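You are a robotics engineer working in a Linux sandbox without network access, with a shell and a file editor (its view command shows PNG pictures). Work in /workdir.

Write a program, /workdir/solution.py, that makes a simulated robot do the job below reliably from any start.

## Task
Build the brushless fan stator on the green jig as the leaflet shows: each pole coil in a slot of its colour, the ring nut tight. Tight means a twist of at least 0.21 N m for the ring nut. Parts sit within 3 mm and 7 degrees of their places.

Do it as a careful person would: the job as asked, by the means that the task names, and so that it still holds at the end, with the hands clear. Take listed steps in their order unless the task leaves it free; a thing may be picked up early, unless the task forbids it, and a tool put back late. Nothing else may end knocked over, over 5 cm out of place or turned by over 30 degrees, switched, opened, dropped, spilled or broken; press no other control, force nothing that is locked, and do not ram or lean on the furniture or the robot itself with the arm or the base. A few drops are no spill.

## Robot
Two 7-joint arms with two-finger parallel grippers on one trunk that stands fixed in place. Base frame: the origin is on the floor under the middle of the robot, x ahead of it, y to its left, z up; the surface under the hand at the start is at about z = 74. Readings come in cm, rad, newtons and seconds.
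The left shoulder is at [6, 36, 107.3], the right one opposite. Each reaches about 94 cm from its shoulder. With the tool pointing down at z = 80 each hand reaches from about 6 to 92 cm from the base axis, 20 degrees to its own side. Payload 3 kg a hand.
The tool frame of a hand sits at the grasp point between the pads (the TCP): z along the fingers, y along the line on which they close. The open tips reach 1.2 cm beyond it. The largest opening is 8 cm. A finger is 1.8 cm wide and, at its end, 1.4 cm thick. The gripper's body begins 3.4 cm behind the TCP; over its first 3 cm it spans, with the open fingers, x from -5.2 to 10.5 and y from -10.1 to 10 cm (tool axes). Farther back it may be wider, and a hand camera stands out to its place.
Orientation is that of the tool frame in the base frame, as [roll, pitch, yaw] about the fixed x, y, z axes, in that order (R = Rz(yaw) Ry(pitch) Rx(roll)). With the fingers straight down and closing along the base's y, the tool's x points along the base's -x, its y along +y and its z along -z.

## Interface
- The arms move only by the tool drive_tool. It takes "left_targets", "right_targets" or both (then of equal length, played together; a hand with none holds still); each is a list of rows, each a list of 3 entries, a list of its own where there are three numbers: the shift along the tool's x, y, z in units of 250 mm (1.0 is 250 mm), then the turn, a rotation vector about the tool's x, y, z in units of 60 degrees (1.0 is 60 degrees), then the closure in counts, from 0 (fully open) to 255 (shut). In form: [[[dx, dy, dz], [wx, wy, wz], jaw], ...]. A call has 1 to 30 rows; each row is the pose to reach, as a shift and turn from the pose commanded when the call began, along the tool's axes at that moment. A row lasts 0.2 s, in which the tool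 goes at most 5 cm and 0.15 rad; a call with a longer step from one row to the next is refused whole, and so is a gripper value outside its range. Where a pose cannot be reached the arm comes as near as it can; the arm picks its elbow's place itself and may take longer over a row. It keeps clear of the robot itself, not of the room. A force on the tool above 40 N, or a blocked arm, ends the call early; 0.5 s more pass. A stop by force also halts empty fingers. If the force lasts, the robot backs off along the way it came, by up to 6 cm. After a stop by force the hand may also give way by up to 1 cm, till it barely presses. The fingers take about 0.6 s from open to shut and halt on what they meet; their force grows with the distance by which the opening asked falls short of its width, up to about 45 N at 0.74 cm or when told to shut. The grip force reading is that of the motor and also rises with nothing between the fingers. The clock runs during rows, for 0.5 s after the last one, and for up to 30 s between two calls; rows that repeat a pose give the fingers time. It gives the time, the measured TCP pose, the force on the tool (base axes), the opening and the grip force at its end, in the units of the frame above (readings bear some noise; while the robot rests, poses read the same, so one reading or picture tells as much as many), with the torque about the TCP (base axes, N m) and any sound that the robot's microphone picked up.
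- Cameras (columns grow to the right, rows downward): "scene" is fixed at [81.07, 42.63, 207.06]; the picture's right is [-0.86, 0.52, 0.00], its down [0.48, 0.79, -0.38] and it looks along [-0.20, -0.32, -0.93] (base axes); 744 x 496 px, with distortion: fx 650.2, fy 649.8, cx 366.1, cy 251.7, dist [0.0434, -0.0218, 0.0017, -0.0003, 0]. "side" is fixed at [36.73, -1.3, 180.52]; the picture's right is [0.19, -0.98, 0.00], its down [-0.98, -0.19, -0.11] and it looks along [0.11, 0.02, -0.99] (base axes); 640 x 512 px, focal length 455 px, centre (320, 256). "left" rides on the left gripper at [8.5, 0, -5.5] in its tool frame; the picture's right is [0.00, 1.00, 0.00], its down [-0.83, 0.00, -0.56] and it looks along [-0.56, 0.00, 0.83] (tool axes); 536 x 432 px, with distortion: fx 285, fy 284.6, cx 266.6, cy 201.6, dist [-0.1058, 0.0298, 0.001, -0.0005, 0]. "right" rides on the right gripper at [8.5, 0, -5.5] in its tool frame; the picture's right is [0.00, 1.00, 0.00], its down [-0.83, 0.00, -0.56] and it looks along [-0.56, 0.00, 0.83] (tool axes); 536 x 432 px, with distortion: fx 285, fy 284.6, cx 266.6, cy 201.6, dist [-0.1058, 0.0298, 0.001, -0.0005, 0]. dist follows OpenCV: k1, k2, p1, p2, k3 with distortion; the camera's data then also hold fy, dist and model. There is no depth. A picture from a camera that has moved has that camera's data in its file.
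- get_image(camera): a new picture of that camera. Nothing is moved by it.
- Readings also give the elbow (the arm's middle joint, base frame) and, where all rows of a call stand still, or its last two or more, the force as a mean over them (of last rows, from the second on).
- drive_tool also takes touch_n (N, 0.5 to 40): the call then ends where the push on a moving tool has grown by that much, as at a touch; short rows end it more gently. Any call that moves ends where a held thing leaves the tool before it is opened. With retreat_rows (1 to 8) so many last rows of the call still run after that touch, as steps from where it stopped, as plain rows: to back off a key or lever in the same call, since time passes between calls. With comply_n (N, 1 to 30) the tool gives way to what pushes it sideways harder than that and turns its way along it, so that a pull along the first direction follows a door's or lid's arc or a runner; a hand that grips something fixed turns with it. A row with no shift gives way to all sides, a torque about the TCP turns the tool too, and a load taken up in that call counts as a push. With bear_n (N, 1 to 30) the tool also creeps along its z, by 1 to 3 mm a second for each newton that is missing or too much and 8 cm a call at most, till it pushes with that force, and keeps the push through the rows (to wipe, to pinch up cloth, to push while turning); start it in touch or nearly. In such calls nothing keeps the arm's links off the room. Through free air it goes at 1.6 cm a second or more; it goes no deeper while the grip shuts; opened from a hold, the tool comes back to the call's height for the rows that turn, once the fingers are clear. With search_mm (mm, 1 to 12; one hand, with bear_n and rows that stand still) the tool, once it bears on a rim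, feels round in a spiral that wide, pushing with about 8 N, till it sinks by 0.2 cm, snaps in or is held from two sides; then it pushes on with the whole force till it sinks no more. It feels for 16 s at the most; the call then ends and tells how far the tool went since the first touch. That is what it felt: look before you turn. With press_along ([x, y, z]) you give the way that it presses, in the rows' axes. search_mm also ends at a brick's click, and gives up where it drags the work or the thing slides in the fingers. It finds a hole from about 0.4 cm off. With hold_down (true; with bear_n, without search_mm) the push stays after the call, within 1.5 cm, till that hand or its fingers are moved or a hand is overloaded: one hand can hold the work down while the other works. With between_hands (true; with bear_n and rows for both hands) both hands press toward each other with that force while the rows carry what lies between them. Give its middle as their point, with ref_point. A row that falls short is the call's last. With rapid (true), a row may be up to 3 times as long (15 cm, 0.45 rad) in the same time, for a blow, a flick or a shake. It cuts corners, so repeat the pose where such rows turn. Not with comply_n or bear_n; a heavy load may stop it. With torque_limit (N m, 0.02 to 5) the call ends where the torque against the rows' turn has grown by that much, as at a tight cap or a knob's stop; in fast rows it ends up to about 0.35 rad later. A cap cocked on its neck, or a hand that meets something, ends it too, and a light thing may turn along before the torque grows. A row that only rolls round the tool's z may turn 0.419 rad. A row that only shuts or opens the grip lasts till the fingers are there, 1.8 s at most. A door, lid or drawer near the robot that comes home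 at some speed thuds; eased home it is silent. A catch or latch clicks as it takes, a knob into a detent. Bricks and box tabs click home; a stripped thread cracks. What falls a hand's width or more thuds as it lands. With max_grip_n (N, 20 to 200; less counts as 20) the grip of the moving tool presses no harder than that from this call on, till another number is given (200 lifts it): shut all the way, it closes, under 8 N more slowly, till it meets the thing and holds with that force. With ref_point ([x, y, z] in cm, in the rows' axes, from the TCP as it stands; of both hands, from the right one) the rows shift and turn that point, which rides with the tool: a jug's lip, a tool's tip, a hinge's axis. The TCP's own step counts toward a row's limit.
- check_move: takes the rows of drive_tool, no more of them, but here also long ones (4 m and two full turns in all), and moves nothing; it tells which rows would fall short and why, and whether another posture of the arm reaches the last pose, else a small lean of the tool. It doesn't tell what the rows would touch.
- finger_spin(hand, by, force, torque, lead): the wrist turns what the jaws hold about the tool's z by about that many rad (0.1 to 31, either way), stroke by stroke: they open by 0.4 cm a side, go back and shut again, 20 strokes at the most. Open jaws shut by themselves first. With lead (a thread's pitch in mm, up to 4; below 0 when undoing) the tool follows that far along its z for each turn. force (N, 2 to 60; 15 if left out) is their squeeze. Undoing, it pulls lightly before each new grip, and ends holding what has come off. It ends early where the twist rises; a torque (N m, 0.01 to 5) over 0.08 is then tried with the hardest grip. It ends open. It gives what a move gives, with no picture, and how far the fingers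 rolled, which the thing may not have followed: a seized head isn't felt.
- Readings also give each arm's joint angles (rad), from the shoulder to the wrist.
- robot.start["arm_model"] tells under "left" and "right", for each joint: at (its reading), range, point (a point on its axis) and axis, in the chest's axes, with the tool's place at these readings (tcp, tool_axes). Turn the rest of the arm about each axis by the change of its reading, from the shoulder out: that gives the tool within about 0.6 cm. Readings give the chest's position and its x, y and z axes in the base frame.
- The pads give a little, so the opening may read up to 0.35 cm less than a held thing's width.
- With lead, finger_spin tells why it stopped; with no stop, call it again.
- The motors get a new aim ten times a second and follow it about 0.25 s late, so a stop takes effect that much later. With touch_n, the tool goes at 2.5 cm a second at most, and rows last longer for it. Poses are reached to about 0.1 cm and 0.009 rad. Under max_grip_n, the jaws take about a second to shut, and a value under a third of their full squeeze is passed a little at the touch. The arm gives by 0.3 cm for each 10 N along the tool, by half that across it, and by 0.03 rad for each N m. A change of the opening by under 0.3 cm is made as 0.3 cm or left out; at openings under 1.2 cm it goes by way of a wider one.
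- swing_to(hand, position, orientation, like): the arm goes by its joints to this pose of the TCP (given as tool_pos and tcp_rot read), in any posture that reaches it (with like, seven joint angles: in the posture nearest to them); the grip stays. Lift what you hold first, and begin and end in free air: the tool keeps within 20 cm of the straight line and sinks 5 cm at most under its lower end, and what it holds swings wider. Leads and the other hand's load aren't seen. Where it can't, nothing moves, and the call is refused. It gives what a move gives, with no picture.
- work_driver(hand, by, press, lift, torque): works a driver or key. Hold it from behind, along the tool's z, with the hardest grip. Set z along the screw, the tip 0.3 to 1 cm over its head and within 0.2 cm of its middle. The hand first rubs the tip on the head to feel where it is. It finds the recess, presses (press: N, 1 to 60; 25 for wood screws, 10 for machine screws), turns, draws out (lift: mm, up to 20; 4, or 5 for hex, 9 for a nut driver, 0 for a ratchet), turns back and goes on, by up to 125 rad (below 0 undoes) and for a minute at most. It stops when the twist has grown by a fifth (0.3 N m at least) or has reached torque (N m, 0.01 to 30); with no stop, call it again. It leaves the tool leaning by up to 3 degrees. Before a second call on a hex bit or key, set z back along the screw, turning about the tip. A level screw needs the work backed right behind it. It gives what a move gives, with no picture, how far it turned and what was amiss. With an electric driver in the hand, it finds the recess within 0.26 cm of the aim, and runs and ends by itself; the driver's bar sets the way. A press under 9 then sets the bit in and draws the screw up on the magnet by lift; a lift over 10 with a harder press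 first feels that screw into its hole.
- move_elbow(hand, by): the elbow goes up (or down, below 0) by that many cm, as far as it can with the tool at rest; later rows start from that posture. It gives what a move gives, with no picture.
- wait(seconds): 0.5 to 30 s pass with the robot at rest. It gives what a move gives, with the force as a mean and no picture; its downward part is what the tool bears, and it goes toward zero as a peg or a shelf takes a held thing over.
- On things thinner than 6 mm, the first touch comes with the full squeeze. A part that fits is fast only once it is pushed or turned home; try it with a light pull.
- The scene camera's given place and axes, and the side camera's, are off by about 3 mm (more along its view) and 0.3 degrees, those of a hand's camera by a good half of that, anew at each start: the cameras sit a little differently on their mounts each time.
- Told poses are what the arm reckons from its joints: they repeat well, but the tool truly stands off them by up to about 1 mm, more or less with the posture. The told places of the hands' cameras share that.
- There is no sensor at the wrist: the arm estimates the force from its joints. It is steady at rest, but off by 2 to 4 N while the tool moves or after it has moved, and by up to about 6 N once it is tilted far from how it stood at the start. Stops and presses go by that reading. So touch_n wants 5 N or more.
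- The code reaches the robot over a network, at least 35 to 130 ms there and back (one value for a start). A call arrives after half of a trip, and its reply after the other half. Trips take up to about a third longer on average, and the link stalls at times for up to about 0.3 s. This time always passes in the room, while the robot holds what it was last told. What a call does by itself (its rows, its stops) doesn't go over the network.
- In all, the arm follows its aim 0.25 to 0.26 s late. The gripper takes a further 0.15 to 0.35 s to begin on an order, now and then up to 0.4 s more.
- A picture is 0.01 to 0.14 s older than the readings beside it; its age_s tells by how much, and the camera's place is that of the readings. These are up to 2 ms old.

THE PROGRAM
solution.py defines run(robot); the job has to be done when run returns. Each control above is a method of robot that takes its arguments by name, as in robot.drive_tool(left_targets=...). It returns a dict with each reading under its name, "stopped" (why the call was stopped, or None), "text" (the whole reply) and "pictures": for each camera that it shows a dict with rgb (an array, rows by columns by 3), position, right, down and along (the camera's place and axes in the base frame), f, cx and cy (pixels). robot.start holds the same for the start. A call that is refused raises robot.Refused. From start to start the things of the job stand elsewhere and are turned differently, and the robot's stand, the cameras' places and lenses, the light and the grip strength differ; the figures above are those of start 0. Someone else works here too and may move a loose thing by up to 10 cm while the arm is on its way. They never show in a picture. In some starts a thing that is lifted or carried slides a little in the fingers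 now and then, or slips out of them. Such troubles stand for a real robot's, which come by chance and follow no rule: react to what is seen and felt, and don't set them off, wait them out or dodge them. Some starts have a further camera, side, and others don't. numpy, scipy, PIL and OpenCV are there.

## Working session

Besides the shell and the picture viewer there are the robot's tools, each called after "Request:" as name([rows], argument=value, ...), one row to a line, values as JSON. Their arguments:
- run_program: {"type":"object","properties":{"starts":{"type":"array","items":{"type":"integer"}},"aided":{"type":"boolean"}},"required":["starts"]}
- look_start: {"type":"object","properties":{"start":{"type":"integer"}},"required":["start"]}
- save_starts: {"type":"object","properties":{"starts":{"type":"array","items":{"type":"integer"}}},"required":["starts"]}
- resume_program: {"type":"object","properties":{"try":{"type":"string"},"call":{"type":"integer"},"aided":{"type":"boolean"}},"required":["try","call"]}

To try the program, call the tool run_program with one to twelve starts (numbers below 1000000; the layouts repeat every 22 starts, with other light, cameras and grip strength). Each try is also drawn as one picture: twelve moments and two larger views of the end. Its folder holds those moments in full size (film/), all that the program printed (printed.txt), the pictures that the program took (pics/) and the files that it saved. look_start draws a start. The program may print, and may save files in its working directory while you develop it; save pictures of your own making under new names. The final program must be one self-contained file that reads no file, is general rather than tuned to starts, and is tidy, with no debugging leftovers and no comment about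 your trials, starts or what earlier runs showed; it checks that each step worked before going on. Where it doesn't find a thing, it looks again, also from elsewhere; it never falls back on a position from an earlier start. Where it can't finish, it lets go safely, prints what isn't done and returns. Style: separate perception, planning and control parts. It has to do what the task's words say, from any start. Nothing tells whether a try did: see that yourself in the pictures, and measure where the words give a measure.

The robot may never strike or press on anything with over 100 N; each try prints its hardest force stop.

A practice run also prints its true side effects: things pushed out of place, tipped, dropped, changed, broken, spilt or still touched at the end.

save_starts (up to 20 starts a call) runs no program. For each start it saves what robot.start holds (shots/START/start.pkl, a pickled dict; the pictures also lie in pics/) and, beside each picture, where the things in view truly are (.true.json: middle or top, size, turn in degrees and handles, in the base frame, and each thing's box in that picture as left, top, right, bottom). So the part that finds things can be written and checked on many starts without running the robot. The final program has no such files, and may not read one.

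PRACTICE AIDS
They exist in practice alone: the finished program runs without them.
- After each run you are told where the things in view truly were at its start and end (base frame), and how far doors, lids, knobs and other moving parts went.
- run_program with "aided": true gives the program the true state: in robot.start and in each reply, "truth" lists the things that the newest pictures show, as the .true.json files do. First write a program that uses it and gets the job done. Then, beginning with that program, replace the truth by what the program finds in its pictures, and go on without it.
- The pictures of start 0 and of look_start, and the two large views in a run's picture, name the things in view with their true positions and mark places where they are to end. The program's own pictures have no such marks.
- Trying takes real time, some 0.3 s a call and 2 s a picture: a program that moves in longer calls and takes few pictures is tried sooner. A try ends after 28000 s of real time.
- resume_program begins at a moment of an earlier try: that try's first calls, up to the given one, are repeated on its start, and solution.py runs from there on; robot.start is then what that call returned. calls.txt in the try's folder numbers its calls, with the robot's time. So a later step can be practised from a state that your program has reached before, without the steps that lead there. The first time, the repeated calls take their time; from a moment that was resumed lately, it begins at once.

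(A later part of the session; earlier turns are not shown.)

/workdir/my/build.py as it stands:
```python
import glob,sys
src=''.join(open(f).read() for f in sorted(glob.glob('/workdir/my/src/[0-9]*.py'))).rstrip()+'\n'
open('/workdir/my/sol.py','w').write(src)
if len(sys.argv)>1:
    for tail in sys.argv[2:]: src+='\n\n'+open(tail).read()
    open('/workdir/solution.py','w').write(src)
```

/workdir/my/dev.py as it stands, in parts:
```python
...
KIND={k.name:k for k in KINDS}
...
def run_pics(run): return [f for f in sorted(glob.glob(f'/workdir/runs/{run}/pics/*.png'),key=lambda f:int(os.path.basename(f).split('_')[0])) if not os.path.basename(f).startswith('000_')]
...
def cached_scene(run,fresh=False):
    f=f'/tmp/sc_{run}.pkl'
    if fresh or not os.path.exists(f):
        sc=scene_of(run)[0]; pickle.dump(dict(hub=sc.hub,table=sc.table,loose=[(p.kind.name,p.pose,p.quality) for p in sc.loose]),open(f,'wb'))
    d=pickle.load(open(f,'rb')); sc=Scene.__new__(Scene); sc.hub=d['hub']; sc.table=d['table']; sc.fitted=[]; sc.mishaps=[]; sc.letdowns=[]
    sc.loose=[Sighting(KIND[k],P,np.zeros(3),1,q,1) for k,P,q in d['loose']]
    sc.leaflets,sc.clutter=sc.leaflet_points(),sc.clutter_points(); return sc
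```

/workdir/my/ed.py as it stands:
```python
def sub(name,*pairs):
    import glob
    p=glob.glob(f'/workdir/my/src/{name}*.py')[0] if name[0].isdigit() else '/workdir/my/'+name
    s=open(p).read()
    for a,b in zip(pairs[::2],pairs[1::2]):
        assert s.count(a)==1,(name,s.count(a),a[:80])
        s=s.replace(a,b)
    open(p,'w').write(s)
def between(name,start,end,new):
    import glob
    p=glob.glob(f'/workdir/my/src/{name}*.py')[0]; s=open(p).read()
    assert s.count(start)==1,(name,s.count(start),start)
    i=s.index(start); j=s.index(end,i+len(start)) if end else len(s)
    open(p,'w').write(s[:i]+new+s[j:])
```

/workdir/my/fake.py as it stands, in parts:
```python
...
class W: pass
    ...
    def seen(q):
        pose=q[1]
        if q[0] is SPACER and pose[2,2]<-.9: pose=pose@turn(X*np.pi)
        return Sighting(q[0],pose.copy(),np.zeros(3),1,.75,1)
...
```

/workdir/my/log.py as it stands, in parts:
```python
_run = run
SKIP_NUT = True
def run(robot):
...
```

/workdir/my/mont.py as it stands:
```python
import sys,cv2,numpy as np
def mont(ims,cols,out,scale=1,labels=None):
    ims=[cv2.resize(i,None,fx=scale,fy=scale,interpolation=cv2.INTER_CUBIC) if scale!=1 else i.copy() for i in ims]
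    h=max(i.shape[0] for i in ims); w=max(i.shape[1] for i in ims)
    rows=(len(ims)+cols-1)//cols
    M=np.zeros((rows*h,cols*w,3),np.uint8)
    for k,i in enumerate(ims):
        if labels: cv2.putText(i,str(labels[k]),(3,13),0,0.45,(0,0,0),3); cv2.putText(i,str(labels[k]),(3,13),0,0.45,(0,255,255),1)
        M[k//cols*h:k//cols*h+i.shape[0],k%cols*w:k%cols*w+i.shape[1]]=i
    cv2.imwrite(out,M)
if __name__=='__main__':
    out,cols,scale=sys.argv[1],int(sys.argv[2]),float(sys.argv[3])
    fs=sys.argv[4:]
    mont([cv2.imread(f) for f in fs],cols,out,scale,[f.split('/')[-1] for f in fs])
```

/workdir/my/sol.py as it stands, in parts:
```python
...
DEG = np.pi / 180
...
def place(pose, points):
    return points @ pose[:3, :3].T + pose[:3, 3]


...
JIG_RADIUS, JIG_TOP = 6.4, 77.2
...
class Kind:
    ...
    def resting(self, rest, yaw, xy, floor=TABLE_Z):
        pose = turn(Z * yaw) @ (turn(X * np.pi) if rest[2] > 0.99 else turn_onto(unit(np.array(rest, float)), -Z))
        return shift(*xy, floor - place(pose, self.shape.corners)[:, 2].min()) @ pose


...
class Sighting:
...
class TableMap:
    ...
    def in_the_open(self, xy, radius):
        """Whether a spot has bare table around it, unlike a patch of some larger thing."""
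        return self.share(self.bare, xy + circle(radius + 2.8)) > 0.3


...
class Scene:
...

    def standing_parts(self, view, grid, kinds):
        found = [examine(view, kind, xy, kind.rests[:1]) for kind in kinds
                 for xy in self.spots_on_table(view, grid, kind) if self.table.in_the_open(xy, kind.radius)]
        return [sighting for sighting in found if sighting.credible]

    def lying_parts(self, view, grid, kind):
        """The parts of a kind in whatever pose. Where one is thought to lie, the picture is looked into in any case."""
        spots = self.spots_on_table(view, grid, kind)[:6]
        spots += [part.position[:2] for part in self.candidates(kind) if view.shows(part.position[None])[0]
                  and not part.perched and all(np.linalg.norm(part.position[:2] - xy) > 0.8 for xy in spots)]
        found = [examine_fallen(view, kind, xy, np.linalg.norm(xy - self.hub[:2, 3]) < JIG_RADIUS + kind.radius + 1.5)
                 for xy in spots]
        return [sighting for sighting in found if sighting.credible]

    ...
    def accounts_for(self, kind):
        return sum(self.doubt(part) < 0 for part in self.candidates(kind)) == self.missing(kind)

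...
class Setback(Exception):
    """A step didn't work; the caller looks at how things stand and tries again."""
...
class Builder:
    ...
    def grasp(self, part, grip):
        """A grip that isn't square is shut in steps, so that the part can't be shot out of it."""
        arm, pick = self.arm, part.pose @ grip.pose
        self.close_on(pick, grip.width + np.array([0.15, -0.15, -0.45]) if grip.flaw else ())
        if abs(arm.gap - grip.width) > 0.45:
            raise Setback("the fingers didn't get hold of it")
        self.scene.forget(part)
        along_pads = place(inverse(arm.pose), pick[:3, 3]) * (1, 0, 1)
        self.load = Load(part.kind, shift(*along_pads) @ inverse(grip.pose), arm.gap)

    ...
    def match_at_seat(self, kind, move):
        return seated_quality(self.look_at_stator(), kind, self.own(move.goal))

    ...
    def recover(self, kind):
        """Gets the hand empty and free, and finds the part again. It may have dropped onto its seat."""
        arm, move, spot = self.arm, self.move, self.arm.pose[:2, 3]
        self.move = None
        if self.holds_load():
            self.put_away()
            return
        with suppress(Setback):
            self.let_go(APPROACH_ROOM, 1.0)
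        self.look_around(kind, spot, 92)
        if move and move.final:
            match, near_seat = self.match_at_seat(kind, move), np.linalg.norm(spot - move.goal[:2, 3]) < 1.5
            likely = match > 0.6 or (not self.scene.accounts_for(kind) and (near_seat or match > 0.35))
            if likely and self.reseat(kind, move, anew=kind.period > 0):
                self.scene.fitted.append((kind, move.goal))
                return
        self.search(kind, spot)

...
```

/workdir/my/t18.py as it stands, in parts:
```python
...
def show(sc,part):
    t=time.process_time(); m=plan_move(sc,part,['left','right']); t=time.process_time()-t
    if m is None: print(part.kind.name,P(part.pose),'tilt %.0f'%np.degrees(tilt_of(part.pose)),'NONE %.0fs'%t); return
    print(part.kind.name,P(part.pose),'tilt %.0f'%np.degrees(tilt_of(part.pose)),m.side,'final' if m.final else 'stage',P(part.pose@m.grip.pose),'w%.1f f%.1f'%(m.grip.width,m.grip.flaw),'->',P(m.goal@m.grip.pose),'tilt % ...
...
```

```bash
cd /workdir/my; cat > t35.py <<'E'
from dev import *
fs=run_pics('027_start43')
ims=[cv2.imread(fs[n-1]) for n in (109,111,189,191)]
cv2.imwrite('/workdir/my/o.png',np.vstack([np.hstack(ims[:2]),np.hstack(ims[2:])]))
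E
python3 t35.py; cd ..; sed -n '256,275p' runs/027_start43/log.txt | cut -c1-170; awk '$1>2780 && $1<2900' runs/027_start43/log.txt | grep -v "revise.*\[\] " | cut -c1-190 | tail -12
```

```text
1622 c617 CHOOSE nylon spacer (68.42 -40.75 74.60|-0 -0 1) right final pick (68.42 -40.75 75.60|-180 0 -149) w2.4 f0.0 goal (75.68 -6.96 81.60|0 0 -0) t0>0 cpu 0
1626 c620  revise pic172  ['(68.39 -40.80 74.60|0 -0 1) q0.71 TRUE [68.4, -40.7, 74.6] y22.0 t0', '(71.12 -46.78 75.28|178 90 -96) q0.45 TRUE [68.4, -40.7, 74.6] y22.0 t0
1631 c622  feel False [0.03 0.02 0.01] z75.61
1632 c623  grasp gap 2.5 (0.03 0.00 1.02|tip 0.0)
1639 c624 DROP nylon spacer (75.67 -7.09 86.89|-0 -0 -0) r 0.1
1644 c627 PRINT Setback with the nylon spacer: dropped on purpose
1648 c631  revise pic173  ['(81.76 -4.06 75.38|-5 52 24) q0.73 TRUE [75.7, -7.0, 81.6] y20.0 t0'] cpu 0
1648 c632  DONE pic174 nylon spacer q0.47 [-0.06 -0.07  0.09] 1deg TRUE [75.7, -7.0, 81.6] y20.0 t0
1662 c634  revise pic175  [] cpu 0
1664 c636  revise pic176  [] cpu 0
1669 c638  revise pic177  [] cpu 0
1685 c645  JIG pic180 [] TRUE [75.7, -7.0, 81.6] y20.0 t0 cpu 3
1693 c647  revise pic181  [] cpu 0
1696 c649  revise pic182  [] cpu 0
1698 c651  revise pic183  [] cpu 0
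1701 c653  revise pic184  [] cpu 0
1718 c662  revise pic188  ['(72.78 -47.08 75.29|1 90 -114) q0.54 TRUE [75.7, -7.0, 81.6] y20.0 t0'] cpu 1
1718 c662  revise pic188  ['(62.60 -30.38 74.60|-0 -0 1) q0.67 TRUE [75.7, -7.0, 81.6] y20.0 t0'] cpu 1
1718 c662  revise pic188  [] cpu 1
1718 c662  revise pic188  [] cpu 0
2816 c1170 DROP driver board (77.10 -11.18 90.81|-0 -0 82) r 4.4
2821 c1173 PRINT Setback with the driver board: dropped on purpose
2827 c1177  revise pic411  ['(80.43 -16.62 74.70|-0 -0 13) q0.79 TRUE [80.4, -16.5, 74.7] y73.0 t0'] cpu 1
2827 c1178  DONE pic412 driver board q-0.15 [-0.32 -0.14  0.07] 30deg TRUE [80.4, -16.5, 74.7] y73.0 t0
2827 c1178 CHOOSE driver board (80.43 -16.62 74.70|-0 -0 13) right final pick (80.43 -16.62 75.70|-180 -0 -77) w2.2 f0.0 goal (75.68 -6.96 82.90|0 0 30) t0>0 cpu 0
2834 c1181  revise pic413  ['(80.41 -16.57 74.70|0 0 12) q0.72 TRUE [80.4, -16.5, 74.7] y73.0 t0'] cpu 1
2838 c1183  feel False [0.03 0.05 0.03] z75.73
2840 c1184  grasp gap 2.27 (0.04 0.00 1.01|tip 0.0)
2843 c1186  hold pic414 (0.00 0.01 1.02|tip 0.5) gap 2.29 q0.80 (75.57 -7.16 86.99|0 0 30) TRUE [75.6, -7.1, 87.0] y91.0 t0 cpu 0
2852 c1191  feel True [ 0.04 -0.01  0.29] z83.91
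2855 c1194  DONE pic415 driver board q0.80 [-0.   -0.08  0.05] 1deg TRUE [75.7, -7.1, 82.9] y91.0 t0
2880 c1205  JIG pic420 [] TRUE [62.6, -30.2, 74.7] y170.0 t0 cpu 6
```

View /workdir/my/o.png

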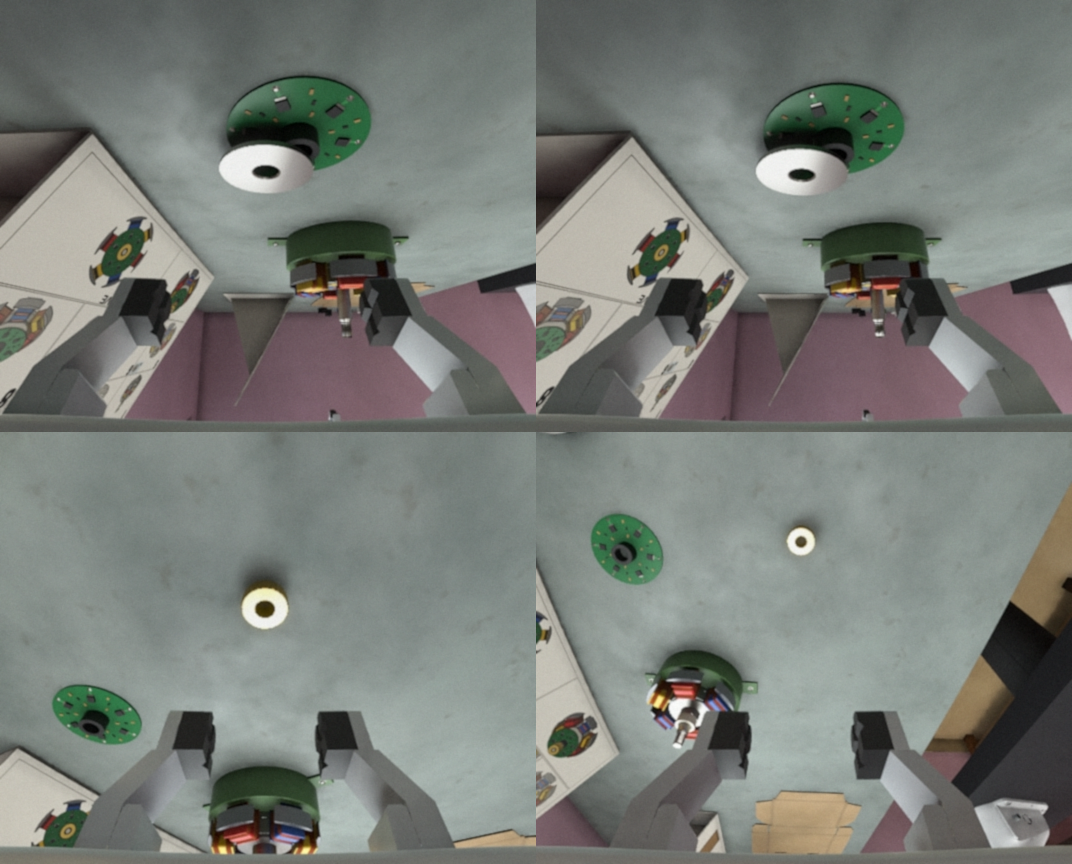

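```bash
cd /workdir; grep -v "revise.*\[\] " runs/027_start45/log.txt | awk '{c=substr($2,2)+0} c>=32 && c<=135' | cut -c1-200;  grep -E "DROP" runs/027_start45/log.txt runs/027_start40/log.txt | cut -c1-150
```

```text
86 c32 DROP red coil (70.68 -0.96 89.01|-0 1 -59) r 6.0
90 c35 PRINT Setback with the red coil: dropped on purpose
95 c39  revise pic12  ['(79.09 3.87 75.49|0 -0 -134) q0.75 TRUE [79.0, 4.0, 75.5] y-135.0 t0'] cpu 4
95 c40  DONE pic13 red coil q-0.24 [ 0.16  0.11 -0.01] 4deg TRUE [70.6, -0.9, 78.9] y-59.0 t0
101 c42  revise pic14  ['(79.10 3.85 75.49|0 -0 -134) q0.77 TRUE [79.0, 4.0, 75.5] y-135.0 t0'] cpu 4
109 c44  revise pic15  ['(71.10 -0.17 76.19|-43 3 -51) q0.62 TRUE [70.6, -0.9, 78.9] y-59.0 t0', '(79.16 3.82 75.49|0 -0 -135) q0.74 TRUE [79.0, 4.0, 75.5] y-135.0 t0'] cpu 11
109 c44 CHOOSE red coil (79.16 3.82 75.49|0 -0 -135) left final pick (78.91 3.58 76.74|180 -10 45) w2.7 f0.0 goal (70.76 -3.15 78.90|0 0 90) t0>0 cpu 24
148 c48  revise pic16  ['(79.10 3.86 75.49|0 0 -135) q0.82 TRUE [79.0, 4.0, 75.5] y-135.0 t0', '(70.02 -1.47 76.07|38 -6 -65) q0.46 TRUE [70.6, -0.9, 78.9] y-59.0 t0'] cpu 7
158 c50  feel False [ 0.01 -0.06 -0.02] z76.72
159 c51  grasp gap 2.66 (0.17 0.00 1.26|tip 10.0)
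168 c54  hold pic17 (0.24 0.01 1.27|tip 11.1) gap 2.67 q0.77 (70.84 -3.29 84.13|-0 -1 90) TRUE [70.8, -3.1, 84.1] y90.0 t0 cpu 0
168 c54  hub [ 0.03  0.07 -0.05]
176 c60  feel True [-0.01  0.02  1.94] z81.64
177 c61  feel True [ 0.05 -0.04  1.94] z81.64
180 c64  hold pic18 (0.08 0.00 0.91|tip 25.6) gap 2.69 q0.34 (70.78 -2.88 84.51|-0 -14 90) TRUE [70.7, -2.9, 85.6] y90.0 t1 cpu 0
180 c64  hub [-0.02 -0.01 -0.04]
187 c69  feel True [-0.02 -0.11  1.82] z81.11
189 c70  feel True [ 0.02 -0.02  1.82] z81.11
191 c73  hold pic19 (0.28 0.00 0.37|tip 11.7) gap 2.69 q0.36 (70.80 -3.08 84.75|-0 14 90) TRUE [70.7, -2.9, 85.7] y90.0 t1 cpu 0
191 c73  hub [ 0.04  0.01 -0.05]
198 c78  feel True [-0.04 -0.06  2.29] z81.10
201 c81  hold pic20 (0.40 0.01 -0.13|tip 17.8) gap 2.69 q0.48 (70.82 -3.07 84.66|0 -6 90) TRUE [70.8, -3.1, 85.1] y90.0 t15 cpu 0
201 c81  hub [-0.04 -0.01 -0.02]
208 c87  feel True [-0.02 -0.19  2.49] z80.74
211 c90  hold pic21 (0.83 0.00 -0.65|tip 31.8) gap 2.69 q0.74 (70.78 -3.33 84.77|0 -14 90) TRUE [70.7, -3.2, 84.9] y90.0 t14 cpu 0
211 c90  hub [ 0.01 -0.01 -0.07]
211 c90 PRINT Setback with the red coil: it has slid too far in the fingers
222 c94  feel False [-0.01  0.   -0.04] z75.59
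227 c98  revise pic22  ['(72.47 8.23 75.49|0 0 -54) q0.80 TRUE [72.3, 8.4, 75.5] y-54.0 t0', '(71.28 -2.42 76.08|65 5 -67) q0.47 TRUE [70.5, -0.6, 78.9] y-58.0 t0'] cpu 10
242 c100  revise pic23  ['(72.51 8.25 75.49|0 0 -54) q0.81 TRUE [72.3, 8.4, 75.5] y-54.0 t0'] cpu 10
269 c107  JIG pic26 ['(70.49 -0.95 79.15|-1 -1 -57) q0.58 s1.00 TRUE [70.5, -0.6, 78.9] y-58.0 t0'] TRUE [70.5, -0.6, 78.9] y-58.0 t0 cpu 31
269 c107 CHOOSE red coil (70.49 -0.95 79.15|-1 -1 -57) right final pick (70.68 -1.23 80.06|-179 1 123) w2.7 f0.0 goal (70.76 -3.15 78.90|0 0 90) t1>0 cpu 0
313 c112  feel True [-0.05  0.08  0.73] z80.79
313 c112 PRINT Setback with the red coil: the fingers met something on the way down (70.63 -1.15 80.79|-180 1 123) [0.382, 0.923, 0.154, 1.353, -0.18, 0.885, 1.583]
319 c116  revise pic27  ['(72.25 8.51 75.49|-0 0 -53) q0.78 TRUE [72.3, 8.4, 75.5] y-54.0 t0', '(72.09 0.55 75.49|-0 0 -51) q0.55 TRUE [70.6, -0.7, 78.9] y-59.0 t0'] cpu 7
319 c117  DONE pic28 red coil q-0.02 [ 0.17 -0.2  -0.01] 5deg TRUE [70.6, -0.7, 78.9] y-59.0 t0
319 c117 CHOOSE red coil (70.49 -0.95 79.15|-1 -1 -57) right final pick (70.68 -1.23 80.06|-179 1 123) w2.7 f0.0 goal (70.76 -3.15 78.90|0 0 90) t1>0 cpu 0
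336 c121  feel True [0.   0.02 0.74] z80.80
336 c121 PRINT Setback with the red coil: the fingers met something on the way down (70.68 -1.21 80.80|-180 1 123) [0.4, 0.92, 0.129, 1.358, -0.154, 0.876, 1.569]
342 c125  revise pic29  ['(72.25 8.50 75.49|-0 0 -53) q0.77 TRUE [72.3, 8.4, 75.5] y-54.0 t0', '(72.23 0.48 75.49|-0 0 -51) q0.54 TRUE [70.7, -0.7, 78.9] y-59.0 t0'] cpu 7
342 c126  DONE pic30 red coil q-0.00 [0.05 0.01 0.1 ] 2deg TRUE [70.7, -0.7, 78.9] y-59.0 t0
342 c126 CHOOSE red coil (70.49 -0.95 79.15|-1 -1 -57) left final pick (70.63 -1.15 80.30|-179 8 123) w2.7 f0.0 goal (70.75 -11.19 78.90|0 0 -90) t1>0 cpu 0
363 c131  feel False [ 0.01 -0.02  0.02] z80.32
364 c132  grasp gap 2.66 (0.42 0.00 1.13|tip -7.0)
367 c134  hold pic31 (0.40 0.01 1.41|tip -7.1) gap 2.67 q0.74 (70.66 -11.28 83.86|0 0 -91) TRUE [70.6, -11.2, 83.8] y-90.0 t1 cpu 0
367 c134  hub [-0.   -0.01 -0.04]
runs/027_start45/log.txt:86 c32 DROP red coil (70.68 -0.96 89.01|-0 1 -59) r 6.0
runs/027_start45/log.txt:442 c165 DROP yellow coil (65.63 -2.38 83.64|-0 0 143) r 7.4
runs/027_start45/log.txt:679 c263 DROP blue coil (75.15 12.93 87.56|-0 -0 -17) r 20.6
runs/027_start45/log.txt:800 c332 DROP driver board (70.74 -7.03 86.92|0 -0 30) r 0.1
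runs/027_start45/log.txt:918 c401 DROP ring nut (66.16 -10.30 89.88|2 -10 -34) r 5.6
runs/027_start40/log.txt:86 c32 DROP red coil (72.50 -7.66 85.62|-23 31 64) r 5.5
runs/027_start40/log.txt:239 c92 DROP red coil (61.26 -4.37 87.47|-0 -0 -31) r 11.8
runs/027_start40/log.txt:363 c144 DROP yellow coil (65.53 -11.43 88.21|0 -0 165) r 5.6
runs/027_start40/log.txt:633 c239 DROP yellow coil (73.98 -13.71 90.41|18 23 -23) r 4.4
runs/027_start40/log.txt:813 c304 DROP blue coil (72.40 -7.24 83.64|0 0 52) r 5.5
runs/027_start40/log.txt:1067 c388 DROP blue coil (72.09 -7.85 91.68|11 -18 23) r 4.3
runs/027_start40/log.txt:1230 c450 DROP clamp disc (69.99 -27.34 80.22|-0 -0 -0) r 15.3
runs/027_start40/log.txt:1280 c481 DROP nylon spacer (68.06 -15.64 85.97|-0 -0 23) r 4.4
```

```bash
cd /workdir/my; python3 - <<'E'
from ed import *
sub('40','''    def standing_parts(self, view, grid, kinds):
''','''    def may_be(self, sighting):
        """Whether a part may lie as seen. What lies on the jig, read as lying on the table, reaches into the jig."""
        points = place(sighting.pose, sighting.kind.shape.points)
        inside = np.minimum(JIG_RADIUS - np.linalg.norm(points[:, :2] - self.hub[:2, 3], axis=1), JIG_TOP - points[:, 2])
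        return sighting.credible and inside.max() < 0.6

    def standing_parts(self, view, grid, kinds):
''','''if self.table.in_the_open(xy, kind.radius)]
        return [sighting for sighting in found if sighting.credible]''','''if self.table.in_the_open(xy, kind.radius)]
        return list(filter(self.may_be, found))''','''                 for xy in spots]
        return [sighting for sighting in found if sighting.credible]''','''                 for xy in spots]
        return list(filter(self.may_be, found))''')
sub('80','''            match, near_seat = self.match_at_seat(kind, move), np.linalg.norm(spot - move.goal[:2, 3]) < 1.5
            likely = match > 0.6 or (not self.scene.accounts_for(kind) and (near_seat or match > 0.35))
''','''            lost_there = np.linalg.norm(spot - move.goal[:2, 3]) < 1.5 and not self.scene.accounts_for(kind)
            likely = self.match_at_seat(kind, move) > 0.35 or lost_there
''','''        if abs(arm.gap - grip.width) > 0.45:
            raise Setback("the fingers didn't get hold of it")''','''        if abs(arm.gap - grip.width) > (0.45 if grip.flaw else 0.3):
            raise Setback("the fingers didn't get hold of it")''')
E
python3 build.py; grep -h "grasp gap" -B4 ../runs/02[4-7]*/log.txt | grep -E "CHOOSE.*f0.0|grasp" | python3 -c "
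import sys,re,collections
S=collections.defaultdict(list); k=None
for l in sys.stdin:
    if 'CHOOSE' in l: k=l.split()[4]
    elif k: S[k].append(float(l.split()[4])); k=None
for k,v in S.items(): print(k,len(v),min(v),max(v))
"
cat > t36.py <<'E'
from t18 import *
import warnings; warnings.simplefilter('ignore')
from multiprocessing import Pool
import io,contextlib
def job(a):
    dx,dy,yaw=a
    sc=cached_scene('027_start39'); K=KIND['blue coil']
    sc.loose=[p for p in sc.loose if not p.kind.is_coil]
    part=Sighting(K,K.resting(-Z,yaw*DEG,(89.4+dx,6.3+dy)),np.zeros(3),1,.8,1); sc.loose.append(part)
    o=io.StringIO()
    with contextlib.redirect_stdout(o): show(sc,part)
    return o.getvalue()[10:].strip()
cached_scene('027_start39')
with Pool(2) as p:
    for l in p.map(job,[(0,0,-97),(.2,0,-94),(-.2,0,-100),(.3,.2,-97),(0,-.3,-97),(.3,-.3,-100),(-.2,.3,-94),(.9,.6,-108)]): print(l)
E
OMP_NUM_THREADS=1 python3 t36.py
```

```text
coil 230 2.64 3.99
disc 32 2.41 2.54
spacer 37 2.37 2.54
board 30 2.2 2.32
nut 34 2.8 2.96
(89.4 6.3 75.49|0 0 -97) tilt 0 left stage (88.5 6.7 76.65|180 35 153) w4.3 f1.3 -> (73.9 8.9 76.83|180 31 93) tilt 4 c6.9 8s
(89.6 6.3 75.49|0 0 -94) tilt 0 left stage (88.7 6.6 76.65|180 35 156) w4.3 f1.3 -> (73.8 8.9 76.83|-180 31 96) tilt 4 c7.4 9s
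(89.2 6.3 75.49|0 0 -100) tilt 0 left stage (88.3 6.7 76.65|-180 35 150) w4.3 f1.3 -> (73.9 8.9 76.83|180 31 90) tilt 4 c6.8 9s
(89.7 6.5 75.49|0 0 -97) tilt 0 left stage (88.5 7.0 76.69|180 35 153) w4.3 f1.6 -> (73.8 9.2 76.89|180 31 93) tilt 4 c7.1 9s
(89.4 6.0 75.49|0 0 -97) tilt 0 left stage (88.5 6.4 76.65|180 35 153) w4.3 f1.3 -> (73.9 8.9 76.83|180 31 93) tilt 4 c7.3 8s
(89.7 6.0 75.49|0 0 -100) tilt 0 left stage (88.6 6.5 76.69|-180 35 150) w4.3 f1.6 -> (73.9 9.2 76.89|180 31 90) tilt 4 c7.5 8s
(89.2 6.6 75.49|0 0 -94) tilt 0 left stage (88.3 6.9 76.65|180 35 146) w4.5 f1.3 -> (73.4 8.6 76.83|180 31 116) tilt 4 c6.7 8s
(90.3 6.9 75.49|0 0 -108) tilt 0 left stage (89.1 7.5 76.69|180 35 152) w4.1 f2.0 -> (74.0 9.2 76.88|180 31 92) tilt 4 c8.4 8s
```

```bash
cd /workdir/my; sed -i 's/^SKIP_NUT = True/SKIP_NUT = False/' log.py; python3 build.py run log.py
```

```text
(no output)
```

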